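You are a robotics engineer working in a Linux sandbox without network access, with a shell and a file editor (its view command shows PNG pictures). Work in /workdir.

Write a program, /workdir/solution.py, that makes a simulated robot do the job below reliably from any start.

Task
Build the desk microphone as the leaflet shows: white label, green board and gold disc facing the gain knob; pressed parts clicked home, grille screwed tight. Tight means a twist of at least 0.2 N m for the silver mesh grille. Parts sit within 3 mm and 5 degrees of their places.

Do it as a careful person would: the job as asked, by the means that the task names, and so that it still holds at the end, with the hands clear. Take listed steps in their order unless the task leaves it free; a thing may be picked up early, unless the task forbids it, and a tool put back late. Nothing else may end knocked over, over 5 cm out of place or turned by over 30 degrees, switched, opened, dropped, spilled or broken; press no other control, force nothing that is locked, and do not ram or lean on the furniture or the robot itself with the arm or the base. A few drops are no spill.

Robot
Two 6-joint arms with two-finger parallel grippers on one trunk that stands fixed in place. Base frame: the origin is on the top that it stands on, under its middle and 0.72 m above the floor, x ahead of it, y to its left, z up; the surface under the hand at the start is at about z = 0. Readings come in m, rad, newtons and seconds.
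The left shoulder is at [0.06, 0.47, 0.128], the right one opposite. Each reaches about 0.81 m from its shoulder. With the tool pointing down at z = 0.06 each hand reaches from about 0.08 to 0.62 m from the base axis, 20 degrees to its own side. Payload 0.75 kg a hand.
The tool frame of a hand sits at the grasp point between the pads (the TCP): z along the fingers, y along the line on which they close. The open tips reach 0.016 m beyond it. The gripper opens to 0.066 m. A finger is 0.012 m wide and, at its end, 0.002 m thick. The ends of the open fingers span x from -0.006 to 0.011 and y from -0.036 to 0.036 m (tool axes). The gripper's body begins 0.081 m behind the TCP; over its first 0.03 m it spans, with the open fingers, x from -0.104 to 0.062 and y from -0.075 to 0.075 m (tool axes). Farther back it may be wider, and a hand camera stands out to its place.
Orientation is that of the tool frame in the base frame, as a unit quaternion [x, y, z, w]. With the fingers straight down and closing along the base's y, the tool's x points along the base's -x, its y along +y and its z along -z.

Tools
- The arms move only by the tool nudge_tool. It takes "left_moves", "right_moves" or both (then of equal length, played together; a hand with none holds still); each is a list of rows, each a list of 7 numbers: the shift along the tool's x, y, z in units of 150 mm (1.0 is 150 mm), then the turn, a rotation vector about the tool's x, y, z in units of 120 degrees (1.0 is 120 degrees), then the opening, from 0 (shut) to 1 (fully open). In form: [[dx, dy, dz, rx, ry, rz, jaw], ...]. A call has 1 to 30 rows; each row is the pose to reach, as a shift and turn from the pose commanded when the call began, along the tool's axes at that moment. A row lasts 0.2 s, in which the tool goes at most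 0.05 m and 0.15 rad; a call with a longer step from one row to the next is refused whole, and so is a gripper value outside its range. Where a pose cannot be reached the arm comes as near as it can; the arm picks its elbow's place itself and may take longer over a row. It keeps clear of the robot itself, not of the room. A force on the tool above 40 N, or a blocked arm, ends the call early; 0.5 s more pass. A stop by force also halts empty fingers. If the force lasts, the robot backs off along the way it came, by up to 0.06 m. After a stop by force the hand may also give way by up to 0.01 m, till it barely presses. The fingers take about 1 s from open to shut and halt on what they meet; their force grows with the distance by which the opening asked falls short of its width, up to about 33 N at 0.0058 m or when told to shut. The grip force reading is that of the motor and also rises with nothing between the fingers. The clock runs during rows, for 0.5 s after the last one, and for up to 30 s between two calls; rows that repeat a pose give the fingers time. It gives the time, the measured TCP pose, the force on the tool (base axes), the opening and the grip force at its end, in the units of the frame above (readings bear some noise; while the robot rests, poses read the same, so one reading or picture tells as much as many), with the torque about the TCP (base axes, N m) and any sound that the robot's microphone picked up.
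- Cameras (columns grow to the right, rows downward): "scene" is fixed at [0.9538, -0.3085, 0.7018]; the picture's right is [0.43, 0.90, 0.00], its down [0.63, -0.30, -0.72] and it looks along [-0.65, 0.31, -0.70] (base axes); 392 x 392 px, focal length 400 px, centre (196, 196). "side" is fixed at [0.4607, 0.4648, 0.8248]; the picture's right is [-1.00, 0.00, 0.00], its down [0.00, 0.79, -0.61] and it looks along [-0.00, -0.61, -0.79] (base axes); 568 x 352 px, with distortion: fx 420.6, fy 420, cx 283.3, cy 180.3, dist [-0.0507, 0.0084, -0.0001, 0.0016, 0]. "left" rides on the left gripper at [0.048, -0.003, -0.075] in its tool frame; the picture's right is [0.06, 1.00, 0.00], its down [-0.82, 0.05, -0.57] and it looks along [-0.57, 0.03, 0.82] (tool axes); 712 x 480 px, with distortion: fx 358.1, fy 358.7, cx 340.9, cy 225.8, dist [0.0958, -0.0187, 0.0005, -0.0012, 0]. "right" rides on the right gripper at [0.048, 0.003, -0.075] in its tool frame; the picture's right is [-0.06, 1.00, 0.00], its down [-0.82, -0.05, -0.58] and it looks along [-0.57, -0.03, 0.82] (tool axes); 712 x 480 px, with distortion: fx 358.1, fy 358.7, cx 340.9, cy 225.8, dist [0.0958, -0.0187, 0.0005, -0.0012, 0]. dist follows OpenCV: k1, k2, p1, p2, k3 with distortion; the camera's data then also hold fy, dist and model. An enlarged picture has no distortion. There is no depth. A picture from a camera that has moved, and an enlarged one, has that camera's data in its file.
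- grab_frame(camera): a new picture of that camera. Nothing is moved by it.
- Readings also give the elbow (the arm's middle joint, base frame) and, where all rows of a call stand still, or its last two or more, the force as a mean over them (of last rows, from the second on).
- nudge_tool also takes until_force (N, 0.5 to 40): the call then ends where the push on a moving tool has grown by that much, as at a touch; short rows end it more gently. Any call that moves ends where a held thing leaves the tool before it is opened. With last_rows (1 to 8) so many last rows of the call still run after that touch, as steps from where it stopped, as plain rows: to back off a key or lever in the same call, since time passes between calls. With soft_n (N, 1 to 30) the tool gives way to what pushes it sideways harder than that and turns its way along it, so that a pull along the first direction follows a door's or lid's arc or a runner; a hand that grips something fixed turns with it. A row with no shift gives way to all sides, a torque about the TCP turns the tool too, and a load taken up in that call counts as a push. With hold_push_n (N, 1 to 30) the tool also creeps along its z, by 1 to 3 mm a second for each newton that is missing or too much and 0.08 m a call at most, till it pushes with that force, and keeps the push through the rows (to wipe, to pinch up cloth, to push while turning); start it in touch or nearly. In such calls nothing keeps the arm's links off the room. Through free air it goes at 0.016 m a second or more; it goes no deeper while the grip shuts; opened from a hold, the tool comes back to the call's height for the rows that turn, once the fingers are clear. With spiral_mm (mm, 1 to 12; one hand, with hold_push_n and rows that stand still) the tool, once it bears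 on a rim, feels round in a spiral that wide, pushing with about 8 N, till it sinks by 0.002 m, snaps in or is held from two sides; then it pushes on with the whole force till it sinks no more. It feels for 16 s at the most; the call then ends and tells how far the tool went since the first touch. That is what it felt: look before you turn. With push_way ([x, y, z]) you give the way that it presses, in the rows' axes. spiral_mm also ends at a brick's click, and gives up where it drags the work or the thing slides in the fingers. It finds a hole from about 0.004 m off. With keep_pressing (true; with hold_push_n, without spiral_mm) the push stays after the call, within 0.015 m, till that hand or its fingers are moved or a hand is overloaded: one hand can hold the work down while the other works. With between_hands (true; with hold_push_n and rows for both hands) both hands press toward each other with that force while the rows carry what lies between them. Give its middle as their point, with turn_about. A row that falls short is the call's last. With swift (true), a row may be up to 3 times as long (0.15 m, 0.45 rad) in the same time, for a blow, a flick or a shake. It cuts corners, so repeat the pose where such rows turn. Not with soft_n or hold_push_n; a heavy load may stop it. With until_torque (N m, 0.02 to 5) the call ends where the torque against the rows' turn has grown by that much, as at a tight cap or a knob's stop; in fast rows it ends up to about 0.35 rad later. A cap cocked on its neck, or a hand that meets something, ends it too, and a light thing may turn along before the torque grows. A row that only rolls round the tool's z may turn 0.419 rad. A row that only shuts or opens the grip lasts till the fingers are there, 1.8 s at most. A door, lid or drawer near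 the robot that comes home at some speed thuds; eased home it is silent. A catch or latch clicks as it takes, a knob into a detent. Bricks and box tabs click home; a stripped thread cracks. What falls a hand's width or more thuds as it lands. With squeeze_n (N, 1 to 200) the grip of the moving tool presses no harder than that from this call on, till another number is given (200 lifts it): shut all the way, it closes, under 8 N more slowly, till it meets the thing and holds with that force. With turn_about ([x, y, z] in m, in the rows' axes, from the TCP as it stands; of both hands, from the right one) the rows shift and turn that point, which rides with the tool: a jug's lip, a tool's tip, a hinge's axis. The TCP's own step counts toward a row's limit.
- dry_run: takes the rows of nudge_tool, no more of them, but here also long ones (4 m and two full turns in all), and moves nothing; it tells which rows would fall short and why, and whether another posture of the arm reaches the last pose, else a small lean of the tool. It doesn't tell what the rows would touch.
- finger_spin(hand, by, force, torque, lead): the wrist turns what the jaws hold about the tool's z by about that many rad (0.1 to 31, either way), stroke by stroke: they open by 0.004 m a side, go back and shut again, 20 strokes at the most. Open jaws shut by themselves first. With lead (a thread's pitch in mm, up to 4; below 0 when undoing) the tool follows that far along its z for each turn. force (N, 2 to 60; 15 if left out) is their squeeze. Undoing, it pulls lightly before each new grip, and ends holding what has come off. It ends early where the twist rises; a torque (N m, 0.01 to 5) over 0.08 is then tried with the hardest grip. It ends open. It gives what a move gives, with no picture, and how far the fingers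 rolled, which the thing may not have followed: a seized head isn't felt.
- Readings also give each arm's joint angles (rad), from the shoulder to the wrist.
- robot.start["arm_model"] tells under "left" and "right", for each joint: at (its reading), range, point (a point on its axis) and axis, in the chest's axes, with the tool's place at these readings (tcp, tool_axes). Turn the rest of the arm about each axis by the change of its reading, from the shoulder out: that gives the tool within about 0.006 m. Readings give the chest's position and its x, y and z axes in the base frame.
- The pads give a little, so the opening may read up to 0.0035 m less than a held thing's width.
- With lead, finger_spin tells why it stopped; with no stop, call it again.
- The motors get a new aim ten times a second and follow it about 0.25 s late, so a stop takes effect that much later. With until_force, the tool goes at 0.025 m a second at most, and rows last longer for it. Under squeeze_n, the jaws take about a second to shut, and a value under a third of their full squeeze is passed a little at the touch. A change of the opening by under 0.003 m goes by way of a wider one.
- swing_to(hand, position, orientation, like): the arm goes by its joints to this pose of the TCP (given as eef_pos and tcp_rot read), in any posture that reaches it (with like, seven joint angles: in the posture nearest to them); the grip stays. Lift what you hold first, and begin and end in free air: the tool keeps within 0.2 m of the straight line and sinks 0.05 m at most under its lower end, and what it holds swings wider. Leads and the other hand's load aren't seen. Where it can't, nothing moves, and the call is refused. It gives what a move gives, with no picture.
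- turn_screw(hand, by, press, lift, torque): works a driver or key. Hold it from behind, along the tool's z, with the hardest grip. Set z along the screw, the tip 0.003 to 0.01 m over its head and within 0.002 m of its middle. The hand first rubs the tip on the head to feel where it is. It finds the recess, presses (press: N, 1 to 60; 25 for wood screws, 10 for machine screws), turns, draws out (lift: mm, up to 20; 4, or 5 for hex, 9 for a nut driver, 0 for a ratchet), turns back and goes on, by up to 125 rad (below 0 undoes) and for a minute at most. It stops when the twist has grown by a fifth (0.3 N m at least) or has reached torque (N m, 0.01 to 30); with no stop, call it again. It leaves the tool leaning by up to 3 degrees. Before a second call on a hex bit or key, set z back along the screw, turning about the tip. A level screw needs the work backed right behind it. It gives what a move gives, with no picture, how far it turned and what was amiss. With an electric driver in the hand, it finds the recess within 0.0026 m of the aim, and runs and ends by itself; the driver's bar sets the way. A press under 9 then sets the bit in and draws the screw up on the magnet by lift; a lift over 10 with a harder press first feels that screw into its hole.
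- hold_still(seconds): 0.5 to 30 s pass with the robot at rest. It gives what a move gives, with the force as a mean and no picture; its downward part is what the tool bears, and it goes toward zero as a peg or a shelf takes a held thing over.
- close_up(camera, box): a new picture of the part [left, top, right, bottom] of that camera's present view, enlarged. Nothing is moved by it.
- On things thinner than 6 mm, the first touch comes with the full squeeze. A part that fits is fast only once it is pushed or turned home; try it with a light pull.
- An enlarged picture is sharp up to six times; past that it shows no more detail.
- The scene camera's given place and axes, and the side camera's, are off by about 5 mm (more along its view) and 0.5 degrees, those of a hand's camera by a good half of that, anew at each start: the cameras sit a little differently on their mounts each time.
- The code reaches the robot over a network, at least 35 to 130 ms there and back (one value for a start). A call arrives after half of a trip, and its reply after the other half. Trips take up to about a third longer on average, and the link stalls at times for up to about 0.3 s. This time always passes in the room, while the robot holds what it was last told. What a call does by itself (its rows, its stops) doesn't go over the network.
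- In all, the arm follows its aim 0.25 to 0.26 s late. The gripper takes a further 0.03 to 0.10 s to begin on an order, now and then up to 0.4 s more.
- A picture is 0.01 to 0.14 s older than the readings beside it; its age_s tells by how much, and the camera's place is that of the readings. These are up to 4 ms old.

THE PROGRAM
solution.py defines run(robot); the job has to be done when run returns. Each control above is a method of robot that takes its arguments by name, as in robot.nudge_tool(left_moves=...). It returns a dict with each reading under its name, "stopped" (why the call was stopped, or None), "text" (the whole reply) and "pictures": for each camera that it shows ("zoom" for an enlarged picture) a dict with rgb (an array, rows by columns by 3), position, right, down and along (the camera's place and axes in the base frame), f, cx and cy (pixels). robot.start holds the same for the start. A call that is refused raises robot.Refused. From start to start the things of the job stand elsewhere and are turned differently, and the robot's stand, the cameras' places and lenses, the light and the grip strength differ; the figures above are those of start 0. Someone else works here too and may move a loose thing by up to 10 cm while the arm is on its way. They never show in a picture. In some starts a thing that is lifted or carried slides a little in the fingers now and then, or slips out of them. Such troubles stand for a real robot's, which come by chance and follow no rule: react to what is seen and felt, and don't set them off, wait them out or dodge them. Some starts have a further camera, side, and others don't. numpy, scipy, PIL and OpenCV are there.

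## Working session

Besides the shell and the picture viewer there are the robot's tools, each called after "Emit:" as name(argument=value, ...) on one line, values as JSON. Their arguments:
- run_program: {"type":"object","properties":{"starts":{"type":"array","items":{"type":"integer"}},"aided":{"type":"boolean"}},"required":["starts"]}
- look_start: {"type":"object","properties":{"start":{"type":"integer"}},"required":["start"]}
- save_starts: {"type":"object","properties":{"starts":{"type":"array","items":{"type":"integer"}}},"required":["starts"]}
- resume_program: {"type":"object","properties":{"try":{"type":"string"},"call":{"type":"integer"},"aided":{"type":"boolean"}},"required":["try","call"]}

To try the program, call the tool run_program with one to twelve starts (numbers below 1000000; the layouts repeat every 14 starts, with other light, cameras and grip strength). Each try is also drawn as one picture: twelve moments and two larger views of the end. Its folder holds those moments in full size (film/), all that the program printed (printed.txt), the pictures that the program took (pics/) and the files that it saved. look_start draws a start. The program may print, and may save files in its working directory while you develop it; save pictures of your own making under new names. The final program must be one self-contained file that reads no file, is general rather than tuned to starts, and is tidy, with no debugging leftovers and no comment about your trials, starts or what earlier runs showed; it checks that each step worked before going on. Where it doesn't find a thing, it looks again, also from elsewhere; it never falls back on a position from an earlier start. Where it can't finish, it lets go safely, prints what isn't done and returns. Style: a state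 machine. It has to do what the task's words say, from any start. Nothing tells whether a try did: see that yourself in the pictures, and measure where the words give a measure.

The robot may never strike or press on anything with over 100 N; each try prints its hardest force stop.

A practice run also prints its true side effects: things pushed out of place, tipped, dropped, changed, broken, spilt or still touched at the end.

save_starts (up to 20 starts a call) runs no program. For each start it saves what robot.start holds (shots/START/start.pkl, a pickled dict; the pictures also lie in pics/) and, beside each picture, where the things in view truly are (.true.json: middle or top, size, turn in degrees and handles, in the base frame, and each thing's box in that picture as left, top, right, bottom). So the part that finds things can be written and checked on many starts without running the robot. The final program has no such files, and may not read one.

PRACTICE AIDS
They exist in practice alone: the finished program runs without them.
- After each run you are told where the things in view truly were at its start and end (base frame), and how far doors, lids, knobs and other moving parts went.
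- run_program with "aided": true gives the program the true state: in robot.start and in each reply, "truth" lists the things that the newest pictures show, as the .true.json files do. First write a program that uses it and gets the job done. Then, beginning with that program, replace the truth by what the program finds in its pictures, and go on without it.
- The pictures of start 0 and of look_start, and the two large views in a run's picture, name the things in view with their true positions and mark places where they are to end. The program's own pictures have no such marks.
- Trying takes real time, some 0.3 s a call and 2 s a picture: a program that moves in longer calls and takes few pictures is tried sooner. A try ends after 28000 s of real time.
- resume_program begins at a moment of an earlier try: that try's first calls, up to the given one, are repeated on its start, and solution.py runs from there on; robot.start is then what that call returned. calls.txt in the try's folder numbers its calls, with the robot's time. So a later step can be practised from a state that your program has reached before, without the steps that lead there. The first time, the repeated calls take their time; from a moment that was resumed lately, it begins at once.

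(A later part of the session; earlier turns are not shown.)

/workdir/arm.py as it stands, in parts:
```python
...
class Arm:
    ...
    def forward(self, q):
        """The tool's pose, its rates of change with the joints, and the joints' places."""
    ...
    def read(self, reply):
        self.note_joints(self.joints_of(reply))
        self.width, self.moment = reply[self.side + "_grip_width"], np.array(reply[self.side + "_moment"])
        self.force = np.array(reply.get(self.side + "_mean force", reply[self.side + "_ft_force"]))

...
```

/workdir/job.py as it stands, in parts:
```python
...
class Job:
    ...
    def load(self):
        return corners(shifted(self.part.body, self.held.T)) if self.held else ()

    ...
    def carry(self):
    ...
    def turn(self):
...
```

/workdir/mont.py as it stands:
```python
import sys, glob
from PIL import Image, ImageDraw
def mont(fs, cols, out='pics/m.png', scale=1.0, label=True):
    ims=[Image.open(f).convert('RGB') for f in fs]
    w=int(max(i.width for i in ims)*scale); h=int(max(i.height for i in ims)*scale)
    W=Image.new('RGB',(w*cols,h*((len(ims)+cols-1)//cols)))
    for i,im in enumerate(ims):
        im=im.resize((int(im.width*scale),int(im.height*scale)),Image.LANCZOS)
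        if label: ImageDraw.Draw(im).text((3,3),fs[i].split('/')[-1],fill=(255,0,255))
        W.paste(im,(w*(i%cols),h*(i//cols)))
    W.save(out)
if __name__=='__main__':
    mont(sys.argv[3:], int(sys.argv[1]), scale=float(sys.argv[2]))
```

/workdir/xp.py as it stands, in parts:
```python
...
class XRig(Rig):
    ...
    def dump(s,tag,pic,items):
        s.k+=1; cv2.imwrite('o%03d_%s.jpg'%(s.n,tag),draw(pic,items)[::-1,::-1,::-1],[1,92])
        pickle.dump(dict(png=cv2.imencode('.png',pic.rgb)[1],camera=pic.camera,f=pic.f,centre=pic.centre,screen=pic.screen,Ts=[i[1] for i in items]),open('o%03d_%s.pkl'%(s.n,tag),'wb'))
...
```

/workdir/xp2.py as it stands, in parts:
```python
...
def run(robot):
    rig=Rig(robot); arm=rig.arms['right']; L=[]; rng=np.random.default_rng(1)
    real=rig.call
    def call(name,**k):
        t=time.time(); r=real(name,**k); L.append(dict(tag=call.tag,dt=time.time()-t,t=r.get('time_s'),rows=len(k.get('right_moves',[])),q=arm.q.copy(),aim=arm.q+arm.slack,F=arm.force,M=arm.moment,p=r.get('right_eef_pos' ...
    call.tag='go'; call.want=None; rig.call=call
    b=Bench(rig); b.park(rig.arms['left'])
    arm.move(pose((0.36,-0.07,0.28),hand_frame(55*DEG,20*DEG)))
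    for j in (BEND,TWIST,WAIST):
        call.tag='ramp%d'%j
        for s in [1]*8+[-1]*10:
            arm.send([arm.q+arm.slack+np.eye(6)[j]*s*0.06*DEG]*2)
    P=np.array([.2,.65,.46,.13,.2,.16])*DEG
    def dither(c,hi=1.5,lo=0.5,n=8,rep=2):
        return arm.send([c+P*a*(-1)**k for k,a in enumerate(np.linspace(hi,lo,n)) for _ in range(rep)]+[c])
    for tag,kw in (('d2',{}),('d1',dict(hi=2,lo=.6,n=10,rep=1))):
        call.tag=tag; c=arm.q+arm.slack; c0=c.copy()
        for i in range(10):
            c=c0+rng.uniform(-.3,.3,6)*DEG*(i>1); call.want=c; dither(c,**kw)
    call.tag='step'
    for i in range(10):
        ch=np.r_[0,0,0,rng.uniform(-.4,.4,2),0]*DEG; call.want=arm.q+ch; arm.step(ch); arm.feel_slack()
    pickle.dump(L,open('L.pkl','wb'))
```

```bash
cd /workdir && cat > t19.py <<'EOF'
import pickle,numpy as np,sys
np.set_printoptions(linewidth=200,suppress=True,precision=2)
L=pickle.load(open(sys.argv[1],'rb')); D=np.pi/180
print(L[3]['pics'])
prev=None; tag=None
for i,l in enumerate(L):
    if l['tag']!=tag: tag=l['tag']; q0=L[i-1]['q']; a0=L[i-1]['aim']; print(tag)
    if tag.startswith('ramp'):
        j=int(tag[-1]); print('%.1fs aim %.2f'%(l['dt'],(l['aim']-a0)[j]/D),(l['q']-q0)/D,l['F'],l['M'])
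    elif l['want'] is not None: print('%.1fs'%l['dt'],l['rows'],'err',(l['q']-l['want'])/D,'moved',(l['q']-L[i-1]['q'])/D,l['F'])
    else: print('%.1fs'%l['dt'],l['rows'])
EOF
python3 t19.py runs/027_start0/L.pkl
```

```text
[]
go
4.7s 0
3.8s 14
ramp4
1.0s aim 0.35 [ 0.    0.01  0.01 -0.    0.   -0.  ] [0.6 2.4 1.2] [-0.21  0.06 -0.04]
1.0s aim 0.41 [-0.   -0.01  0.03  0.   -0.02 -0.  ] [1.8 2.6 2.1] [-0.2   0.06  0.  ]
1.4s aim 0.47 [-0.   -0.    0.04 -0.   -0.07 -0.  ] [2.5 5.  3.5] [-0.22  0.08 -0.01]
1.1s aim 0.53 [-0.    0.   -0.01  0.1   0.34 -0.02] [-5.8 -6.2 -5. ] [ 0.1  -0.21 -0.05]
1.1s aim 0.59 [-0.   -0.01  0.02  0.1   0.32 -0.02] [1.6 2.8 1.4] [-0.12 -0.08 -0.07]
0.8s aim 0.65 [-0.04 -0.01  0.02  0.18  0.32 -0.03] [0.6 3.2 1.5] [-0.07 -0.03 -0.04]
0.7s aim 0.71 [-0.05 -0.    0.04  0.19  0.22 -0.03] [4.7 5.9 5.3] [-0.19  0.1  -0.02]
1.4s aim 0.77 [-0.05 -0.01  0.1   0.19  0.18 -0.03] [3.5 5.9 6.1] [-0.2   0.07  0.01]
0.7s aim 0.71 [-0.05 -0.02  0.12  0.19  0.2  -0.03] [4.2 5.8 5. ] [-0.17  0.04 -0.02]
1.0s aim 0.65 [-0.05 -0.02  0.18  0.19  0.23 -0.03] [4.3 4.6 4.4] [-0.17  0.09 -0.05]
0.8s aim 0.59 [-0.05 -0.01  0.18  0.19  0.23 -0.03] [2.1 2.5 1.7] [-0.03  0.03  0.  ]
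0.8s aim 0.53 [-0.05 -0.02  0.19  0.17  0.25 -0.03] [1.8 2.3 2.5] [-0.03  0.01  0.01]
1.3s aim 0.47 [-0.05 -0.07  0.29  0.18  0.03 -0.03] [4.4 5.7 4.5] [-0.1   0.17  0.01]
1.0s aim 0.41 [-0.04 -0.04  0.23  0.1  -0.09 -0.02] [2.2 2.1 1.7] [0.   0.09 0.  ]
0.8s aim 0.35 [-0.04 -0.05  0.24  0.1  -0.08 -0.03] [1.5 2.9 2.7] [-0.02  0.12  0.02]
0.9s aim 0.29 [-0.04 -0.04  0.23  0.1  -0.09 -0.02] [-2.9 -2.8 -1.9] [0.08 0.04 0.04]
0.8s aim 0.23 [-0.03 -0.04  0.22  0.09 -0.09 -0.03] [-1.7 -2.5 -1.7] [0.06 0.09 0.01]
1.7s aim 0.17 [-0.03 -0.05  0.22  0.09 -0.09 -0.03] [-1.3 -1.5 -2.4] [0.07 0.07 0.04]
ramp3
1.1s aim 0.06 [ 0.    0.03 -0.04 -0.    0.05  0.  ] [-3.1 -3.1 -2.7] [ 0.13 -0.02  0.  ]
1.0s aim 0.12 [-0.    0.03 -0.07 -0.    0.03 -0.  ] [-1.4 -3.  -2.7] [ 0.13 -0.01  0.03]
1.1s aim 0.18 [ 0.01  0.03 -0.06  0.14  0.04  0.01] [0.2 0.  1.1] [-0.2   0.01 -0.02]
0.8s aim 0.24 [-0.03  0.04 -0.08  0.23  0.02 -0.  ] [-4.9 -5.2 -4.3] [-0.09 -0.05 -0.01]
1.3s aim 0.30 [-0.02  0.03 -0.09  0.22 -0.   -0.01] [-3.4 -4.7 -3.2] [-0.09  0.    0.01]
0.8s aim 0.36 [-0.02  0.03 -0.1   0.21 -0.12 -0.01] [2.1 2.3 3.2] [-0.19  0.12 -0.02]
1.0s aim 0.42 [-0.02  0.03 -0.1   0.21 -0.12 -0.01] [0.1 0.2 0.3] [-0.14  0.04 -0.03]
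0.9s aim 0.48 [-0.01  0.04 -0.11  0.21 -0.14 -0.01] [-1.9 -3.9 -1.8] [ 0.07 -0.12  0.  ]
0.9s aim 0.42 [-0.01  0.06 -0.16  0.21 -0.09 -0.01] [-1.6 -3.3 -2.3] [ 0.06 -0.11 -0.02]
1.3s aim 0.36 [-0.01  0.07 -0.17  0.21 -0.1  -0.01] [-1.8 -3.1 -2.8] [ 0.04 -0.1   0.01]
0.8s aim 0.30 [-0.01  0.06 -0.18  0.21 -0.1  -0.01] [-4.3 -5.3 -3.7] [ 0.07 -0.18 -0.01]
0.8s aim 0.24 [-0.01  0.06 -0.19  0.21 -0.1  -0.01] [-2.9 -3.9 -4.4] [ 0.12 -0.16 -0.02]
0.9s aim 0.18 [-0.01  0.05 -0.23  0.21 -0.08 -0.01] [-2.1 -4.5 -3.6] [ 0.09 -0.14 -0.07]
0.9s aim 0.12 [-0.01  0.05 -0.22  0.22 -0.09 -0.01] [-1.7 -2.1 -1.6] [-0.04 -0.05 -0.02]
1.4s aim 0.06 [-0.01  0.05 -0.23  0.22 -0.08 -0.01] [-1.1 -1.1 -0.3] [-0.04 -0.04 -0.04]
0.8s aim 0.00 [-0.01  0.05 -0.23  0.22 -0.08 -0.01] [-1.1 -2.  -0.7] [-0.03 -0.03 -0.02]
1.0s aim -0.06 [-0.02  0.06 -0.24  0.09 -0.07 -0.02] [-1.2 -1.1 -1.7] [ 0.21 -0.06  0.  ]
1.1s aim -0.12 [-0.02  0.06 -0.24  0.09 -0.07 -0.02] [-0.9 -1.2 -1.5] [ 0.21 -0.04 -0.03]
ramp0
1.0s aim 0.06 [ 0.03  0.03 -0.05 -0.08  0.05  0.01] [-1.2 -2.4 -1.1] [ 0.2  -0.05  0.02]
1.5s aim 0.12 [ 0.03  0.02 -0.04 -0.08  0.06  0.01] [ 0.   0.  -0.7] [ 0.18 -0.02  0.01]
1.0s aim 0.18 [ 0.13  0.03 -0.04 -0.18  0.05  0.03] [-2.  -3.5 -2.8] [ 0.17 -0.02  0.01]
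1.1s aim 0.24 [ 0.14  0.03 -0.03 -0.18  0.06  0.03] [1.4 0.6 1. ] [0.1  0.   0.05]
1.1s aim 0.30 [ 0.17  0.02  0.01 -0.17  0.04  0.08] [2.5 2.7 3.3] [0.06 0.11 0.04]
1.0s aim 0.36 [ 0.18  0.02  0.03 -0.17  0.06  0.08] [2.7 3.  2.1] [0.06 0.06 0.04]
1.6s aim 0.42 [ 0.22  0.01  0.56 -0.2  -0.56 -0.07] [7.6 8.3 5.9] [-0.1  0.2  0. ]
1.0s aim 0.48 [ 0.36 -0.03  0.59 -0.18 -0.52 -0.09] [5.4 7.8 4.4] [0.03 0.11 0.04]
1.0s aim 0.42 [ 0.37 -0.03  0.6  -0.18 -0.51 -0.09] [-0.3  0.  -1.4] [0.12 0.03 0.  ]
1.0s aim 0.36 [ 0.37 -0.04  0.6  -0.18 -0.51 -0.09] [-0.4 -0.9 -1.9] [ 0.15 -0.06  0.  ]
0.9s aim 0.30 [ 0.37 -0.05  0.65 -0.18 -0.56 -0.09] [6.6 9.4 5.7] [-0.13  0.14  0.01]
1.6s aim 0.24 [ 0.36 -0.06  0.66 -0.18 -0.54 -0.09] [3.3 3.6 2.7] [ 0.05  0.01 -0.04]
0.9s aim 0.18 [ 0.36 -0.06  0.66 -0.21 -0.54 -0.1 ] [1.2 3.1 0.7] [-0.02 -0.12 -0.04]
1.0s aim 0.12 [ 0.35 -0.08  0.66 -0.21 -0.53 -0.1 ] [3.1 3.3 0.5] [ 0.   -0.07 -0.02]
1.0s aim 0.06 [ 0.21 -0.06  0.64 -0.21 -0.55  0.02] [ 0.1  0.9 -0.7] [-0.13 -0.04 -0.05]
1.1s aim 0.00 [ 0.18 -0.08  0.64 -0.17 -0.55  0.02] [-0.2 -0.2 -0.5] [-0.08 -0.06 -0.04]
1.6s aim -0.06 [ 0.18 -0.09  0.64 -0.17 -0.55  0.02] [-2.4 -2.7 -3.7] [ 0.07 -0.21 -0.01]
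0.9s aim -0.12 [ 0.   -0.06  0.6  -0.1  -0.51  0.  ] [ 1.2  1.9 -1.1] [ 0.03 -0.18 -0.02]
d2
3.0s 17 err [ 0.08  0.1   0.38 -0.15 -0.36  0.03] moved [ 0.05  0.1   0.03 -0.24  0.01  0.09] [6.1 8.2 5.7]
4.3s 17 err [-0.05 -0.03  0.24 -0.3   0.05 -0.02] moved [-0.13 -0.13 -0.15 -0.15  0.41 -0.05] [-2.5 -4.5 -5.1]
3.7s 17 err [-0.12  0.03  0.28 -0.03 -0.29 -0.18] moved [-0.17  0.24 -0.07  0.24 -0.55 -0.22] [1.9 3.1 1.4]
3.9s 17 err [-0.08  0.15  0.16 -0.04 -0.16 -0.04] moved [-0.04 -0.2   0.15 -0.12  0.34  0.49] [ 0.9 -0.4 -1.4]
3.7s 17 err [-0.06  0.24  0.38 -0.17 -0.48 -0.02] moved [ 0.48  0.36  0.09 -0.13 -0.52  0.01] [7.3 9.  4.9]
3.9s 17 err [-0.16  0.16  0.23 -0.07 -0.39 -0.1 ] moved [-0.37 -0.44 -0.1   0.4   0.37 -0.11] [6.2 7.7 6.5]
3.2s 17 err [-0.13  0.3   0.21 -0.18 -0.22 -0.18] moved [-0.26  0.39 -0.12 -0.54  0.18 -0.11] [7.2 8.3 4.7]
3.7s 17 err [-0.08  0.22  0.24 -0.07 -0.13 -0.19] moved [ 0.39 -0.24  0.26  0.39  0.01 -0.07] [ 2.   1.3 -0.7]
3.4s 17 err [-0.11  0.01  0.24 -0.03 -0.07 -0.22] moved [-0.3   0.13 -0.09  0.2  -0.13 -0.  ] [-4.3 -5.8 -5.3]
4.2s 17 err [-0.22  0.18 -0.17 -0.02  0.06 -0.37] moved [-0.08 -0.28 -0.31  0.05  0.55 -0.35] [-0.9 -2.8 -2.4]
d1
3.1s 11 err [-0.43  0.53 -0.15  0.18 -0.17 -0.26] moved [-0.21  0.35  0.02  0.2  -0.24  0.1 ] [4.9 5.7 3.6]
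3.3s 11 err [-0.15  0.65  0.08 -0.09 -0.41  0.05] moved [ 0.28  0.12  0.22 -0.27 -0.24  0.31] [ 8.  10.8  6.2]
2.4s 11 err [-0.18  0.26  0.38 -0.12 -0.32 -0.  ] moved [ 0.21 -0.43  0.36 -0.32  0.2   0.2 ] [3.1 4.2 1.9]
2.4s 11 err [ 0.14 -0.09  0.69 -0.14 -0.35  0.33] moved [ 0.28 -0.07  0.35  0.11  0.02 -0.09] [-0.5 -1.7 -3. ]
2.7s 11 err [-0.03 -0.06  0.63  0.1  -0.27 -0.14] moved [-0.17 -0.47  0.04  0.19 -0.16 -0.41] [ 0.   0.3 -1.6]
2.3s 11 err [-0.05  0.   -0.23  0.02  0.01  0.03] moved [-0.1   0.13 -1.11 -0.17  0.21  0.23] [-0.3  0.9 -0.1]
2.3s 11 err [-0.03  0.4  -0.11  0.06 -0.24 -0.3 ] moved [-0.33  0.67  0.11  0.47 -0.01 -0.32] [5.9 7.4 5.8]
3.6s 11 err [-0.06  0.31  0.21 -0.01 -0.46 -0.07] moved [ 0.43 -0.09  0.58 -0.3  -0.29  0.09] [2.3 4.  1.8]
2.4s 11 err [-0.01  0.4  -0.37 -0.02 -0.12 -0.11] moved [ 0.13 -0.15 -0.91 -0.17  0.17  0.3 ] [2.4 3.9 2.5]
2.7s 11 err [ 0.    0.3   0.08 -0.08 -0.32 -0.11] moved [-0.16 -0.17  0.53  0.15  0.05 -0.18] [5.9 5.9 2.8]
step
1.6s 2 err [ 0.02 -0.02  0.08 -0.03  0.18  0.01] moved [ 0.02 -0.02  0.08  0.03  0.45  0.01] [1.6 3.4 0.4]
1.0s 2 err [ 0.02 -0.01 -0.   -0.2   0.12  0.11] moved [ 0.02 -0.01 -0.   -0.02  0.01  0.11] [-2.  -3.8 -2.5]
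0.9s 2 err [-0.   -0.    0.27  0.05 -0.87 -0.01] moved [-0.   -0.    0.27  0.01 -0.98 -0.01] [5.9 7.9 5.3]
1.1s 2 err [ 0.    0.05 -0.1   0.3   0.34 -0.09] moved [ 0.    0.05 -0.1  -0.01  0.1  -0.09] [-5.4 -7.9 -6.1]
1.0s 2 err [-0.03 -0.02 -0.01 -0.33  0.05 -0.12] moved [-0.03 -0.02 -0.01 -0.5  -0.1  -0.12] [-1.5 -1.4 -1.6]
0.8s 2 err [-0.01 -0.01  0.09  0.05 -0.37 -0.01] moved [-0.01 -0.01  0.09 -0.1  -0.31 -0.01] [0.8 2.  1.8]
0.9s 2 err [-0.02  0.02  0.03 -0.38  0.09 -0.  ] moved [-0.02  0.02  0.03  0.    0.3  -0.  ] [1.4 3.5 1.7]
1.5s 2 err [ 0.05 -0.   -0.01  0.2   0.19  0.02] moved [ 0.05 -0.   -0.01  0.43  0.4   0.02] [-2.9 -5.1 -4.7]
1.0s 2 err [-0.01 -0.   -0.01 -0.09 -0.02 -0.  ] moved [-0.01 -0.   -0.01 -0.01  0.31 -0.  ] [-0.2 -0.2 -0.9]
1.0s 2 err [ 0.01 -0.01  0.01 -0.15  0.01  0.  ] moved [ 0.01 -0.01  0.01  0.    0.01  0.  ] [1.5 0.7 0.6]
```

```bash
cd /workdir && cat > t20.py <<'EOF'
import pickle,sys
from job import *
np.set_printoptions(linewidth=200,suppress=True,precision=2)
class R: start=pickle.load(open('shots/0/start.pkl','rb'))
rig=Rig(R); arm=rig.arms['right']
L=pickle.load(open(sys.argv[1],'rb')); E=[]
for i,l in enumerate(L[2:76]):
    T,J,points=arm.forward(l['q'])
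    tq=-np.cross(J[3:].T,carry(T,WRIST)-points)@l['F']-J[3:].T@l['M']
    sl=tq/FRICTION_READING
    e=l['q']+sl-l['aim']; c=J@e; E.append(np.r_[e/DEG,c[:3]/MM,c[3:]/DEG])
    if i<18 or 36<=i<54: print(l['tag'],'slack',sl/DEG,'e',e/DEG,'cart',c[:3]/MM,c[3:]/DEG)
E=np.array(E)[:54]; d=np.diff(E,axis=0)
print('std',E.std(0)); print('diff std',d.std(0)); print('diff autocorr',np.array([np.corrcoef(d[1:,k],d[:-1,k])[0,1] for k in range(12)])); print(np.corrcoef(d[:,:6].T))
EOF
python3 t20.py runs/027_start0/L.pkl
```

```text
ramp4 slack [-0.22 -0.16 -0.    0.11 -0.16 -0.04] e [-0.27 -0.1  -0.21  0.01 -0.04 -0.05] cart [ 2.06 -1.18  2.29] [ 0.28 -0.22 -0.22]
ramp4 slack [-0.03 -0.13  0.08  0.09 -0.15  0.06] e [-0.08 -0.08 -0.1  -0.01 -0.11  0.05] cart [ 0.84 -0.16  1.49] [ 0.24 -0.18 -0.13]
ramp4 slack [-0.25 -0.2   0.18  0.09 -0.17  0.03] e [-0.31 -0.16 -0.   -0.01 -0.24  0.02] cart [ 2.41 -1.32  1.68] [ 0.32 -0.25 -0.33]
ramp4 slack [-0.2   0.32 -0.28  0.14  0.16 -0.03] e [-0.25  0.38 -0.5   0.14  0.45 -0.06] cart [ 1.72 -0.53 -0.69] [-0.19  0.29 -0.15]
ramp4 slack [-0.06 -0.19  0.06  0.19 -0.04 -0.06] e [-0.12 -0.14 -0.14  0.18  0.16 -0.1 ] cart [-0.05 -0.73  1.94] [0.18 0.04 0.02]
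ramp4 slack [-0.35 -0.13  0.08  0.09 -0.03 -0.05] e [-0.43 -0.09 -0.12  0.17  0.11 -0.09] cart [ 2.33 -2.19  1.38] [ 0.16  0.05 -0.31]
ramp4 slack [ 0.06 -0.17  0.34  0.05 -0.16 -0.03] e [-0.04 -0.12  0.17  0.14 -0.18 -0.07] cart [-0.17  0.05  0.19] [0.18 0.01 0.06]
ramp4 slack [-0.2   0.05  0.47  0.08 -0.16  0.08] e [-0.3   0.09  0.35  0.17 -0.28  0.04] cart [ 1.86 -0.88 -2.6 ] [-0.02  0.24 -0.3 ]
ramp4 slack [-0.03 -0.15  0.34  0.09 -0.12  0.01] e [-0.12 -0.12  0.25  0.19 -0.17 -0.03] cart [ 0.16 -0.47 -0.3 ] [ 0.13  0.11 -0.05]
ramp4 slack [ 0.2  -0.15  0.28  0.05 -0.15 -0.11] e [ 0.1  -0.11  0.24  0.14 -0.1  -0.15] cart [-1.36  0.42 -0.42] [0.03 0.09 0.27]
ramp4 slack [ 0.04 -0.15  0.1  -0.01 -0.03 -0.01] e [-0.06 -0.1   0.06  0.08  0.08 -0.05] cart [-0.24 -0.65  0.43] [0.01 0.07 0.01]
ramp4 slack [ 0.01  0.02  0.21  0.01 -0.02  0.04] e [-0.09  0.06  0.18  0.08  0.16 -0.01] cart [-0.05 -0.92 -1.82] [-0.27  0.3  -0.06]
ramp4 slack [ 0.01 -0.24  0.27 -0.09 -0.14 -0.05] e [-0.09 -0.26  0.34 -0.01 -0.11 -0.09] cart [ 0.02 -1.31  0.25] [-0.   -0.05 -0.  ]
ramp4 slack [ 0.12 -0.12  0.1  -0.09 -0.04 -0.07] e [ 0.04 -0.1   0.11 -0.08 -0.08 -0.11] cart [-0.2  -0.19  0.28] [-0.02 -0.13  0.12]
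ramp4 slack [-0.15 -0.    0.2  -0.11 -0.07 -0.03] e [-0.24  0.    0.23 -0.11 -0.03 -0.07] cart [ 1.78 -1.79 -1.41] [-0.23  0.02 -0.2 ]
ramp4 slack [-0.18  0.2  -0.1  -0.11  0.03  0.03] e [-0.27  0.22 -0.09 -0.1   0.12 -0.01] cart [ 2.38 -1.33 -1.48] [-0.26  0.07 -0.28]
ramp4 slack [ 0.03  0.1  -0.12 -0.13 -0.   -0.08] e [-0.05  0.11 -0.12 -0.15  0.15 -0.12] cart [ 0.77 -0.5  -0.39] [-0.22 -0.06  0.03]
ramp4 slack [-0.06 -0.13 -0.23 -0.13  0.01  0.01] e [-0.14 -0.12 -0.23 -0.14  0.22 -0.03] cart [ 1.01 -1.45  2.27] [ 0.02 -0.2  -0.14]
ramp0 slack [ 0.11  0.22  0.02 -0.1   0.15 -0.02] e [-0.01  0.3  -0.27  0.01  0.34 -0.07] cart [ 0.2   0.17 -1.37] [-0.31  0.21  0.06]
ramp0 slack [-0.01 -0.05 -0.02 -0.12  0.12 -0.06] e [-0.19  0.02 -0.3  -0.01  0.32 -0.11] cart [ 1.15 -1.32  1.28] [-0.06 -0.01 -0.09]
ramp0 slack [ 0.12  0.1  -0.17 -0.11  0.11 -0.05] e [-0.02  0.2  -0.45 -0.1   0.31 -0.08] cart [0.69 0.05 0.72] [-0.12 -0.06  0.03]
ramp0 slack [ 0.16  0.02  0.12 -0.09  0.06  0.08] e [-0.03  0.11 -0.16 -0.07  0.26  0.05] cart [ 0.3  -0.52 -0.27] [-0.2   0.09 -0.1 ]
ramp0 slack [ 0.07  0.06  0.29 -0.16 -0.02 -0.01] e [-0.15  0.14  0.05 -0.14  0.16  0.02] cart [ 1.26 -1.28 -1.8 ] [-0.37  0.11 -0.19]
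ramp0 slack [ 0.07 -0.16  0.15 -0.11  0.01  0.03] e [-0.21 -0.08 -0.07 -0.09  0.21  0.06] cart [ 1.27 -1.9   0.89] [-0.09 -0.02 -0.28]
ramp0 slack [ 0.28 -0.5   0.33 -0.12 -0.16 -0.1 ] e [-0.01 -0.43  0.65 -0.13 -0.58 -0.22] cart [ 0.07 -0.83  0.35] [ 0.17 -0.38  0.17]
ramp0 slack [-0.11 -0.47  0.26 -0.14 -0.03  0.01] e [-0.32 -0.44  0.61 -0.13 -0.42 -0.14] cart [ 1.99 -2.84  0.49] [ 0.09 -0.29 -0.22]
ramp0 slack [-0.06 -0.17 -0.13 -0.12  0.06 -0.09] e [-0.21 -0.14  0.23 -0.11 -0.31 -0.24] cart [ 1.85 -1.16  0.17] [ 0.07 -0.28 -0.01]
ramp0 slack [ 0.06 -0.12 -0.14 -0.05  0.12 -0.04] e [-0.03 -0.1   0.21 -0.04 -0.25 -0.18] cart [ 0.38 -0.15 -0.15] [ 0.06 -0.17  0.13]
ramp0 slack [-0.09 -0.57  0.3  -0.04 -0.15 -0.01] e [-0.12 -0.56  0.72 -0.03 -0.57 -0.15] cart [ 0.25 -1.58  1.04] [ 0.28 -0.31  0.02]
ramp0 slack [ 0.15 -0.15  0.21 -0.04  0.03 -0.14] e [ 0.18 -0.15  0.63 -0.03 -0.38 -0.29] cart [-1.47  0.46 -2.17] [-0.15 -0.04  0.44]
ramp0 slack [-0.2  -0.26  0.02  0.14  0.04 -0.  ] e [-0.12 -0.26  0.44  0.13 -0.36 -0.15] cart [ 0.24 -0.72 -0.1 ] [ 0.19 -0.04  0.04]
ramp0 slack [ 0.14 -0.45 -0.04  0.07  0.03  0.  ] e [ 0.28 -0.46  0.38  0.06 -0.36 -0.15] cart [-2.61  0.89  2.11] [ 0.36 -0.26  0.43]
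ramp0 slack [-0.09 -0.23 -0.14  0.15 -0.06 -0.03] e [-0.03 -0.24  0.26  0.13 -0.48 -0.07] cart [0.11 0.42 1.01] [ 0.43 -0.19  0.05]
ramp0 slack [ 0.01 -0.05 -0.06  0.13 -0.02 -0.02] e [ 0.1  -0.07  0.34  0.15 -0.43 -0.05] cart [-0.86  1.26 -0.96] [0.21 0.01 0.18]
ramp0 slack [-0.07 -0.07 -0.28  0.16  0.14  0.1 ] e [ 0.08 -0.1   0.12  0.18 -0.27  0.06] cart [-0.85  1.09  0.46] [0.32 0.01 0.06]
ramp0 slack [-0.04 -0.39 -0.14  0.16  0.1   0.07] e [-0.01 -0.4   0.22  0.25 -0.27  0.02] cart [-1.    0.    2.44] [ 0.51 -0.07  0.03]
std [0.14 0.21 0.32 0.13 0.27 0.08 1.09 0.92 1.26 0.21 0.16 0.18]
diff std [0.19 0.22 0.22 0.08 0.19 0.09 1.36 1.08 1.79 0.21 0.18 0.23]
diff autocorr [-0.58 -0.43 -0.24 -0.04 -0.22 -0.38 -0.53 -0.57 -0.47 -0.45 -0.39 -0.56]
[[ 1.   -0.01  0.09 -0.24 -0.07 -0.36]
 [-0.01  1.   -0.44  0.17  0.56  0.13]
 [ 0.09 -0.44  1.   -0.08 -0.81 -0.19]
 [-0.24  0.17 -0.08  1.    0.08  0.13]
 [-0.07  0.56 -0.81  0.08  1.    0.21]
 [-0.36  0.13 -0.19  0.13  0.21  1.  ]]
```

```bash
cd /workdir && python3 - <<'EOF'
s=open('xp2.py').read()
i=s.index("    for j in (BEND"); 
s=s[:i]+'''    def raw(rows): return rig.call('nudge_tool',right_moves=rows)
    Z=[0,0,0,0,0,0,1.]
    call.tag='hold'
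    for i in range(6): rig.call('hold_still',seconds=1)
    call.tag='zero'
    for i in range(14): r=raw([Z]*5)
    print(r['text'])
    call.tag='zero1'
    for i in range(8): r=raw([Z]); rig.call('hold_still',seconds=1)
    call.tag='tiny'
    for i in range(12): r=raw([[1e-4*(-1)**i,0,0,0,0,0,1.]]); rig.call('hold_still',seconds=1)
    call.tag='back'
    for i in range(10): r=raw([[0.005,0,0,0,0,0,1.],Z]); rig.call('hold_still',seconds=1)
    pickle.dump(L,open('L.pkl','wb'))
'''
open('xp2.py','w').write(s)
EOF
cat > t20.py <<'EOF'
import pickle,sys
from job import *
np.set_printoptions(linewidth=200,suppress=True,precision=2)
class R: start=pickle.load(open('shots/0/start.pkl','rb'))
rig=Rig(R); arm=rig.arms['right']
L=pickle.load(open(sys.argv[1],'rb')); q0=L[2]['q']
for i,l in enumerate(L[2:]):
    if l['rows'] in (1,2): continue
    T,J,points=arm.forward(l['q'])
    tq=-np.cross(J[3:].T,carry(T,WRIST)-points)@l['F']-J[3:].T@l['M']
    sl=tq/FRICTION_READING
    e=l['q']+sl-q0; c=J@e
    print(l['tag'],'%.1f'%l['dt'],'q',(l['q']-q0)/DEG,'aim',e/DEG,'cart',c[:3]/MM,c[3:]/DEG)
EOF
```

```text
(no output)
```

Emit:
run_program(starts=[0], aided=true)

```text
start 0: the program ran to its end; ended at 116 s after 82 calls; force stops 0; side effects: none; picture: runs/028_start0/film.png
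truly, at the start (base frame, m): microphone desk stand middle [0.36, -0.074, 0.037], turned 136.0 degrees; blue body tube middle [0.584, -0.18, 0.032], turned 136.0 degrees; gold trim ring middle [0.315, 0.081, 0.012], turned 136.0 degrees; red foam windscreen middle [0.247, 0.148, 0.036], turned 136.0 degrees; orange gain knob middle [0.509, -0.107, 0.014], turned 136.0 degrees; black shock mount middle [0.446, -0.186, 0.023], turned 136.0 degrees; microphone chassis middle [0.514, -0.252, 0.056], turned 136.0 degrees; gold microphone capsule middle [0.246, 0.01, 0.027], turned 136.0 degrees; silver mesh grille middle [0.178, 0.076, 0.036], turned 136.0 degrees; leaflet middle [0.2, -0.284, 0.133], turned 129.0 degrees; microphone kit board middle [0.388, -0.045, 0.004], turned 136.0 degrees
truly, at the end (base frame, m): microphone desk stand middle [0.36, -0.074, 0.037], turned 136.0 degrees; blue body tube middle [0.584, -0.18, 0.032], turned 136.0 degrees; gold trim ring middle [0.315, 0.081, 0.012], turned 136.0 degrees; red foam windscreen middle [0.247, 0.148, 0.036], turned 136.0 degrees; orange gain knob middle [0.509, -0.107, 0.014], turned 136.0 degrees; black shock mount middle [0.446, -0.186, 0.023], turned 136.0 degrees; microphone chassis middle [0.514, -0.252, 0.056], turned 136.0 degrees; gold microphone capsule middle [0.246, 0.01, 0.027], turned 136.0 degrees; silver mesh grille middle [0.178, 0.076, 0.036], turned 136.0 degrees; microphone kit board middle [0.388, -0.045, 0.004], turned 136.0 degrees; leaflet middle [0.2, -0.284, 0.133], turned 129.0 degrees
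time_s: 41.2
left_eef_pos: [0.3585, 0.473, 0.3596]
left_tcp_rot: [-0.002, 0.976, -0.009, 0.216]
left_ft_force: [-0.5, -0.1, -0.1]
left_mean force: [-0.3, 0.04, -0.1]
left_moment: [-0.01, 0.01, -0.03]
left_grip_width: 0.066
left_grasp_force: 0.2
left_joint angles: [-0.03, -0.405, 0.0, 1.588, 0.03, 1.525, -0.021]
left_elbow: [-0.0027, 0.4681, 0.4271]
right_eef_pos: [0.3603, -0.0694, 0.2786]
right_tcp_rot: [-0.454, 0.874, 0.08, 0.152]
right_ft_force: [0.0, 0.0, 0.2]
right_mean force: [0.24, 0.34, 0.11]
right_moment: [-0.05, -0.01, 0.01]
right_grip_width: 0.066
right_grasp_force: 0.1
right_joint angles: [0.922, 0.281, 0.0, 1.065, 0.014, 1.45, -0.037]
right_elbow: [0.1451, -0.3579, 0.4001]
right joints allow a turn about the tool's z of: [2.967, -2.967]
chest position: [0.0, -0.0, 0.1281]
chest axes: [[1.0, 0.0, 0.0], [0.0, 1.0, 0.0], [0.0, 0.0, 1.0]]
```

```bash
cd /workdir && python3 t20.py runs/028_start0/L.pkl; cat runs/028_start0/printed.txt
```

```text
hold 1.3 q [0. 0. 0. 0. 0. 0.] aim [-0.04 -0.01  0.17  0.06 -0.13  0.02] cart [ 0.13 -0.07 -0.82] [ 0.01  0.07 -0.04]
hold 1.9 q [ 0.   -0.02  0.05 -0.   -0.05 -0.  ] aim [ 0.01 -0.01  0.2   0.1  -0.2   0.02] cart [-0.26  0.45 -0.96] [0.07 0.08 0.02]
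hold 1.4 q [ 0.01 -0.04  0.1  -0.02 -0.1  -0.  ] aim [ 0.03 -0.06  0.22  0.04 -0.2  -0.14] cart [-0.28  0.26 -0.61] [ 0.03 -0.04  0.16]
hold 1.2 q [ 0.01 -0.03  0.11 -0.02 -0.09 -0.  ] aim [ 0.03 -0.08  0.19  0.11 -0.21  0.01] cart [-0.51  0.47 -0.26] [0.15 0.03 0.05]
hold 1.2 q [-0.   -0.01  0.11 -0.02 -0.1  -0.  ] aim [-0.01 -0.03  0.22  0.06 -0.2  -0.09] cart [-0.01  0.15 -0.92] [0.02 0.02 0.08]
hold 1.8 q [-0.01 -0.01  0.11  0.01 -0.1  -0.  ] aim [ 0.02 -0.02  0.2   0.04 -0.18  0.02] cart [-0.18  0.28 -0.91] [0.02 0.04 0.  ]
zero 1.3 q [-0.05 -0.    0.12  0.1  -0.1  -0.1 ] aim [-0.06 -0.05  0.17  0.17 -0.19 -0.11] cart [ 0.03  0.16 -0.38] [0.14 0.06 0.08]
zero 1.4 q [-0.05 -0.    0.12  0.1  -0.1  -0.1 ] aim [-0.04  0.    0.19  0.21 -0.18 -0.22] cart [-0.18  0.37 -0.97] [0.07 0.11 0.21]
zero 1.3 q [-0.05  0.    0.13  0.1  -0.1  -0.1 ] aim [-0.07  0.03  0.2   0.09 -0.16 -0.05] cart [ 0.37 -0.06 -1.38] [-0.02  0.1  -0.  ]
zero 1.9 q [-0.05  0.    0.13  0.1  -0.1  -0.1 ] aim [-0.03 -0.01  0.16  0.19 -0.2  -0.09] cart [-0.16  0.47 -0.66] [0.14 0.1  0.09]
zero 1.5 q [-0.05 -0.02  0.17  0.11 -0.14 -0.1 ] aim [-0.06 -0.03  0.2   0.2  -0.2  -0.07] cart [-0.03  0.22 -0.77] [0.13 0.12 0.04]
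zero 1.2 q [-0.05 -0.02  0.18  0.11 -0.14 -0.1 ] aim [-0.04 -0.06  0.18  0.18 -0.2  -0.2 ] cart [-0.12  0.2  -0.35] [0.13 0.03 0.18]
zero 1.4 q [-0.05 -0.02  0.18  0.11 -0.14 -0.1 ] aim [-0.01 -0.03  0.2   0.14 -0.19 -0.11] cart [-0.27  0.34 -0.81] [0.07 0.07 0.13]
zero 1.6 q [-0.05 -0.02  0.18  0.11 -0.14 -0.1 ] aim [-0.06 -0.02  0.2   0.17 -0.18 -0.03] cart [-0.    0.14 -0.82] [0.1  0.12 0.01]
zero 1.2 q [-0.05 -0.04  0.22  0.11 -0.2  -0.1 ] aim [-0.08 -0.06  0.24  0.13 -0.24 -0.09] cart [ 0.28 -0.07 -0.63] [0.11 0.04 0.03]
zero 1.5 q [-0.05 -0.04  0.22  0.11 -0.2  -0.1 ] aim [-0.09 -0.05  0.25  0.17 -0.23 -0.06] cart [ 0.24 -0.02 -0.85] [ 0.12  0.1  -0.  ]
zero 1.4 q [-0.05 -0.04  0.23  0.11 -0.19 -0.1 ] aim [-0.13 -0.03  0.26  0.18 -0.19 -0.02] cart [ 0.37 -0.3  -1.16] [ 0.07  0.16 -0.07]
zero 1.8 q [-0.05 -0.03  0.22  0.11 -0.21 -0.1 ] aim [-0.08 -0.04  0.23  0.19 -0.25 -0.08] cart [ 0.17  0.15 -0.76] [0.15 0.08 0.03]
zero 1.6 q [-0.05 -0.03  0.22  0.11 -0.21 -0.1 ] aim [-0.05 -0.05  0.21  0.17 -0.23 -0.17] cart [ 0.01  0.23 -0.64] [0.12 0.05 0.15]
zero 1.4 q [-0.06 -0.02  0.21  0.11 -0.21 -0.1 ] aim [-0.07 -0.07  0.2   0.16 -0.24 -0.04] cart [ 0.14  0.13 -0.4 ] [0.17 0.05 0.  ]
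zero1 1.7 q [-0.06 -0.02  0.21  0.11 -0.21 -0.1 ] aim [-0.12 -0.08  0.17  0.14 -0.25 -0.06] cart [ 0.62 -0.17 -0.04] [ 0.2  -0.01 -0.04]
zero1 1.3 q [-0.06 -0.02  0.21  0.11 -0.21 -0.1 ] aim [-0.07 -0.07  0.19  0.1  -0.23 -0.11] cart [ 0.31 -0.02 -0.38] [ 0.12 -0.01  0.06]
zero1 1.3 q [-0.06 -0.02  0.21  0.11 -0.21 -0.1 ] aim [-0.05 -0.01  0.21  0.15 -0.27 -0.08] cart [ 0.21  0.38 -0.9 ] [0.13 0.05 0.05]
zero1 1.2 q [-0.06 -0.02  0.21  0.11 -0.21 -0.1 ] aim [-0.05 -0.01  0.22  0.13 -0.24 -0.12] cart [ 0.16  0.25 -1.03] [0.07 0.05 0.09]
zero1 1.6 q [-0.06 -0.02  0.21  0.11 -0.21 -0.1 ] aim [-0.07 -0.05  0.2   0.18 -0.24 -0.05] cart [ 0.14  0.18 -0.55] [0.17 0.08 0.01]
zero1 2.0 q [-0.05 -0.02  0.22  0.1  -0.22 -0.1 ] aim [-0.06 -0.    0.25  0.1  -0.21 -0.08] cart [ 0.23  0.03 -1.31] [0.02 0.08 0.03]
zero1 1.2 q [-0.05 -0.02  0.22  0.1  -0.22 -0.1 ] aim [-0.06 -0.03  0.22  0.17 -0.22 -0.11] cart [ 0.09  0.18 -0.86] [0.1  0.08 0.08]
zero1 1.4 q [-0.05 -0.02  0.22  0.1  -0.22 -0.1 ] aim [-0.02 -0.02  0.22  0.12 -0.22 -0.12] cart [-0.07  0.34 -0.96] [0.07 0.05 0.12]
tiny 1.4 q [-0.05 -0.02  0.22  0.1  -0.22 -0.1 ] aim [-0.04 -0.04  0.21  0.09 -0.2  -0.2 ] cart [ 0.08  0.06 -0.72] [ 0.04 -0.01  0.17]
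tiny 1.4 q [-0.05 -0.02  0.22  0.1  -0.22 -0.1 ] aim [-0.02 -0.01  0.22  0.11 -0.21 -0.18] cart [-0.04  0.27 -1.  ] [0.04 0.04 0.17]
tiny 2.0 q [-0.05 -0.02  0.22  0.1  -0.22 -0.1 ] aim [-0.11 -0.03  0.22  0.11 -0.23 -0.19] cart [ 0.59 -0.17 -0.89] [0.06 0.01 0.09]
tiny 1.3 q [-0.05 -0.02  0.22  0.1  -0.22 -0.1 ] aim [-0.   -0.07  0.19  0.15 -0.23 -0.19] cart [-0.26  0.42 -0.32] [ 0.14 -0.01  0.2 ]
tiny 1.5 q [-0.05 -0.02  0.22  0.1  -0.22 -0.1 ] aim [ 0.   -0.02  0.22  0.11 -0.24 -0.16] cart [-0.19  0.46 -0.9 ] [0.07 0.02 0.17]
tiny 1.4 q [-0.05 -0.02  0.22  0.1  -0.22 -0.1 ] aim [-0.11 -0.01  0.24  0.13 -0.21 -0.12] cart [ 0.53 -0.18 -1.2 ] [0.04 0.08 0.02]
tiny 1.4 q [-0.05 -0.02  0.22  0.1  -0.22 -0.1 ] aim [-0.08 -0.02  0.22  0.13 -0.24 -0.11] cart [ 0.4   0.05 -0.92] [0.09 0.04 0.05]
tiny 2.1 q [-0.05 -0.02  0.22  0.1  -0.22 -0.1 ] aim [-0.08 -0.03  0.2   0.1  -0.23 -0.11] cart [ 0.44 -0.01 -0.72] [0.09 0.01 0.04]
tiny 1.5 q [-0.05 -0.02  0.22  0.1  -0.22 -0.1 ] aim [-0.07 -0.03  0.22  0.12 -0.24 -0.21] cart [ 0.33  0.06 -0.87] [0.07 0.01 0.15]
tiny 1.4 q [-0.05 -0.02  0.22  0.1  -0.22 -0.1 ] aim [-0.04 -0.    0.23  0.15 -0.2  -0.1 ] cart [-0.03  0.22 -1.19] [0.05 0.1  0.08]
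tiny 1.5 q [-0.05 -0.02  0.22  0.1  -0.22 -0.1 ] aim [-0.06 -0.05  0.2   0.06 -0.2  -0.13] cart [ 0.29 -0.09 -0.62] [ 0.05 -0.01  0.08]
tiny 1.4 q [-0.05 -0.02  0.22  0.1  -0.22 -0.1 ] aim [-0.01 -0.04  0.21  0.1  -0.2  -0.13] cart [-0.14  0.26 -0.78] [0.06 0.03 0.14]
back 1.8 q [-0.06 -0.02  0.31  0.11 -0.25 -0.1 ] aim [-0.06 -0.08  0.23  0.12 -0.16 -0.21] cart [ 0.   -0.21 -0.56] [0.04 0.03 0.16]
back 1.3 q [-0.06 -0.03  0.3   0.11 -0.25 -0.1 ] aim [-0.12 -0.05  0.18  0.08 -0.13 -0.07] cart [ 0.56 -0.56 -0.51] [ 0.03  0.04 -0.04]
back 1.9 q [-0.06 -0.04  0.28  0.11 -0.25 -0.1 ] aim [ 0.   -0.08  0.19  0.1  -0.13 -0.13] cart [-0.42  0.08 -0.39] [0.05 0.04 0.15]
back 1.4 q [-0.04 -0.03  0.23  0.12 -0.24 -0.1 ] aim [-0.09 -0.1   0.12  0.1  -0.15 -0.08] cart [ 0.36 -0.3   0.3 ] [ 0.15 -0.02  0.  ]
back 2.0 q [-0.04 -0.06  0.27  0.12 -0.25 -0.1 ] aim [-0.   -0.14  0.33  0.09 -0.24 -0.21] cart [-0.4  -0.01 -0.58] [ 0.06 -0.02  0.21]
back 1.4 q [-0.04 -0.05  0.28  0.12 -0.25 -0.1 ] aim [ 0.12 -0.17  0.41  0.11 -0.25 -0.11] cart [-1.42  0.46 -0.84] [0.05 0.05 0.24]
back 1.3 q [-0.04 -0.07  0.36  0.12 -0.27 -0.1 ] aim [-0.11 -0.14  0.44  0.11 -0.29 -0.05] cart [ 0.27 -0.62 -1.2 ] [ 0.05  0.07 -0.04]
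back 1.4 q [-0.04 -0.07  0.37  0.12 -0.27 -0.1 ] aim [-0.05 -0.17  0.4   0.09 -0.33 -0.09] cart [-0.01 -0.28 -0.63] [ 0.12 -0.01  0.05]
back 1.4 q [-0.05 -0.1   0.41  0.11 -0.28 -0.1 ] aim [-0.05 -0.25  0.53  0.1  -0.37 -0.12] cart [-0.25 -0.53 -0.74] [ 0.11 -0.    0.07]
back 2.2 q [-0.04 -0.13  0.46  0.12 -0.31 -0.1 ] aim [-0.06 -0.27  0.55  0.13 -0.41 -0.18] cart [-0.23 -0.48 -0.61] [ 0.15 -0.03  0.13]
time_s: 41.2
left_eef_pos: [0.3585, 0.473, 0.3596]
left_tcp_rot: [-0.002, 0.976, -0.009, 0.216]
left_ft_force: [-0.5, -0.1, -0.1]
left_mean force: [-0.3, 0.04, -0.1]
left_moment: [-0.01, 0.01, -0.03]
left_grip_width: 0.066
left_grasp_force: 0.2
left_joint angles: [-0.03, -0.405, 0.0, 1.588, 0.03, 1.525, -0.021]
left_elbow: [-0.0027, 0.4681, 0.4271]
right_eef_pos: [0.3603, -0.0694, 0.2786]
right_tcp_rot: [-0.454, 0.874, 0.08, 0.152]
right_ft_force: [0.0, 0.0, 0.2]
right_mean force: [0.24, 0.34, 0.11]
right_moment: [-0.05, -0.01, 0.01]
right_grip_width: 0.066
right_grasp_force: 0.1
right_joint angles: [0.922, 0.281, 0.0, 1.065, 0.014, 1.45, -0.037]
right_elbow: [0.1451, -0.3579, 0.4001]
right joints allow a turn about the tool's z of: [2.967, -2.967]
chest position: [0.0, -0.0, 0.1281]
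chest axes: [[1.0, 0.0, 0.0], [0.0, 1.0, 0.0], [0.0, 0.0, 1.0]]
```

```bash
cd /workdir && cat > t21.py <<'EOF'
import pickle,sys
from job import *
np.set_printoptions(linewidth=200,suppress=True,precision=2)
class R: start=pickle.load(open('shots/0/start.pkl','rb'))
rig=Rig(R); arm=rig.arms['right']
L=pickle.load(open(sys.argv[1],'rb'))
for i,l in enumerate(L):
    if l['want'] is None: continue
    T,J,points=arm.forward(l['q']); e=l['q']-l['want']; c=J@e; Rz=turn(-UP*55*DEG)
    print(l['tag'],'rad/tan/z',Rz@c[:3]/MM,Rz@c[3:]/DEG)
EOF
python3 t21.py runs/027_start0/L.pkl
```

```text
d2 rad/tan/z [ 0.61  0.17 -2.86] [-0.13  0.13  0.02]
d2 rad/tan/z [-0.81 -1.44 -1.26] [-0.29  0.26 -0.09]
d2 rad/tan/z [ 0.39 -1.15 -1.75] [-0.09  0.03  0.05]
d2 rad/tan/z [ 0.53 -0.86 -2.17] [-0.05  0.16 -0.05]
d2 rad/tan/z [ 1.33 -1.13 -3.87] [-0.17  0.13 -0.07]
d2 rad/tan/z [ 1.15 -1.67 -2.34] [-0.1  -0.   -0.08]
d2 rad/tan/z [ 0.97 -1.84 -3.66] [-0.22  0.29 -0.01]
d2 rad/tan/z [ 0.46 -0.91 -3.23] [-0.11  0.32  0.08]
d2 rad/tan/z [-0.3  -1.04 -1.52] [-0.1   0.18  0.09]
d2 rad/tan/z [ 0.53 -1.99 -0.56] [-0.14  0.07  0.13]
d1 rad/tan/z [ 2.11 -3.23 -3.47] [ 0.1   0.2  -0.14]
d1 rad/tan/z [ 2.77 -1.76 -5.68] [-0.06  0.31 -0.22]
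d1 rad/tan/z [ 0.81 -2.04 -4.29] [-0.11  0.33 -0.21]
d1 rad/tan/z [-0.55  0.76 -3.15] [-0.02  0.25 -0.21]
d1 rad/tan/z [-0.61  0.09 -3.09] [0.06 0.29 0.12]
d1 rad/tan/z [ 0.44 -0.39  1.42] [ 0.02 -0.22 -0.07]
d1 rad/tan/z [ 2.08 -0.17 -2.51] [-0.04  0.04  0.26]
d1 rad/tan/z [ 1.84 -0.63 -3.47] [-0.03  0.05 -0.  ]
d1 rad/tan/z [ 2.22 -0.25 -0.99] [-0.06 -0.09  0.09]
d1 rad/tan/z [ 1.65 -0.3  -2.75] [-0.11  0.07  0.09]
step rad/tan/z [-0.83  0.1  -0.57] [-0.02  0.25  0.01]
step rad/tan/z [-0.43 -0.53 -0.03] [-0.15  0.11 -0.13]
step rad/tan/z [ 2.28  0.05 -0.62] [ 0.02 -0.61  0.01]
step rad/tan/z [-0.74  1.11 -0.17] [0.27 0.28 0.16]
step rad/tan/z [-0.25 -1.43  0.23] [-0.36  0.03  0.01]
step rad/tan/z [ 1.    0.08 -0.02] [ 0.04 -0.29  0.01]
step rad/tan/z [-0.35 -1.44 -0.44] [-0.36  0.15 -0.1 ]
step rad/tan/z [-0.59  1.1  -0.16] [0.21 0.18 0.07]
step rad/tan/z [ 0.07 -0.42  0.09] [-0.09 -0.03 -0.03]
step rad/tan/z [-0.07 -0.44 -0.  ] [-0.14  0.01 -0.03]
```

```bash
cd /workdir; grep -E "^    [0-9]+ (measure|discover)" runs/026_start0/log.txt | awk '{print $1,$2,$3,$4}' | tr '\n' ';' | cut -c1-3000; ls runs/026_start0/o | grep -E "^0(385|388|392|501|508|582|213|220|229|155|118)_.*measure.jpg"; python3 mont.py 3 0.6 $(ls runs/026_start0/o/*measure.jpg | grep -E "/0(385|392|582|213|155|118)_")
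```

```text
33 discover s0.73 n297;35 discover s0.48 n182;54 discover s0.66 n214;56 measure s0.57 n278;60 measure s0.61 n294;67 measure s0.61 n295;69 measure s0.58 n275;71 measure s0.58 n276;73 measure s0.56 n284;75 measure s0.56 n284;80 discover s0.75 n272;83 discover s0.63 n834;91 discover s0.01 n794;92 discover s0.62 n416;98 discover s0.65 n810;116 discover s0.80 n76;118 measure s0.64 n121;120 measure s0.74 n103;122 measure s0.76 n104;124 measure s0.76 n100;126 measure s0.76 n100;131 discover s0.59 n721;134 discover s0.60 n680;153 discover s0.80 n110;155 measure s0.76 n67;162 measure s0.74 n76;169 measure s0.76 n66;171 measure s0.75 n74;173 measure s0.73 n82;175 measure s0.73 n95;177 measure s0.70 n119;181 discover s0.84 n116;183 measure s0.72 n123;185 measure s0.69 n154;187 measure s0.69 n169;189 measure s0.68 n178;194 discover s0.59 n632;197 discover s0.69 n402;211 discover s0.55 n101;213 measure s0.54 n72;220 measure s0.53 n78;222 measure s0.54 n76;224 measure s0.65 n59;226 measure s0.54 n68;228 measure s0.55 n193;230 measure s0.57 n347;233 measure s0.56 n354;235 measure s0.54 n320;237 measure s0.54 n321;242 discover s0.53 n720;247 discover s0.59 n645;249 discover s0.58 n526;268 discover s0.48 n386;270 measure s0.47 n398;277 measure s0.47 n397;284 measure s0.48 n393;291 measure s0.49 n379;294 measure s0.47 n389;296 measure s0.48 n374;298 measure s0.46 n382;300 measure s0.41 n342;302 measure s0.42 n329;307 discover s0.56 n537;311 discover s0.45 n275;327 discover s0.56 n445;329 measure s0.51 n254;334 measure s0.53 n239;341 measure s0.53 n249;348 measure s0.54 n252;353 measure s0.54 n247;355 measure s0.50 n255;357 measure s0.50 n257;359 measure s0.47 n281;364 discover s0.44 n463;368 discover s0.54 n422;383 discover s0.50 n219;385 measure s0.69 n57;388 measure s0.69 n45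;390 measure s0.58 n87;392 measure s0.53 n139;395 measure s0.48 n140;400 measure s0.51 n140;407 measure s0.50 n139;409 measure s0.48 n140;411 measure s0.68 n94;413 measure s0.68 n94;418 discover s0.51 n403;421 discover s0.53 n437;479 discover s0.53 n425;484 discover s0.84 n250;499 discover s0.37 n42;501 measure s0.04 n90;508 measure s0.06 n79;510 measure s0.25 n34;512 measure s0.26 n34;514 measure s0.28 n35;516 measure s0.29 n35;520 discover s0.45 n36;522 measure s0.03 n80;526 measure s0.03 n81;532 measure s0.34 n34;539 measure s0.03 n29;541 measure s0.02 n34;543 measure s0.16 n19;545 measure s0.15 n19;547 measure s0.26 n36;549 measure s0.25 n30;551 measure s0.30 n35;553 measure s0.39 n35;555 measure s0.51 n51;559 discover s0.22 n84;560 discover s0.26 n112;580 discover s0.59 n110;582 measure s0.61 n157;589 measure s0.57 n94;591 measure s0.60 n132;593 measure s0.53 n96;595 measure s0.55 n98;597 measure s0.59 n98;
0118_56_measure.jpg
0155_77_measure.jpg
0213_112_measure.jpg
0220_114_measure.jpg
0385_201_measure.jpg
0388_203_measure.jpg
0392_207_measure.jpg
0501_239_measure.jpg
0508_241_measure.jpg
0582_285_measure.jpg
```

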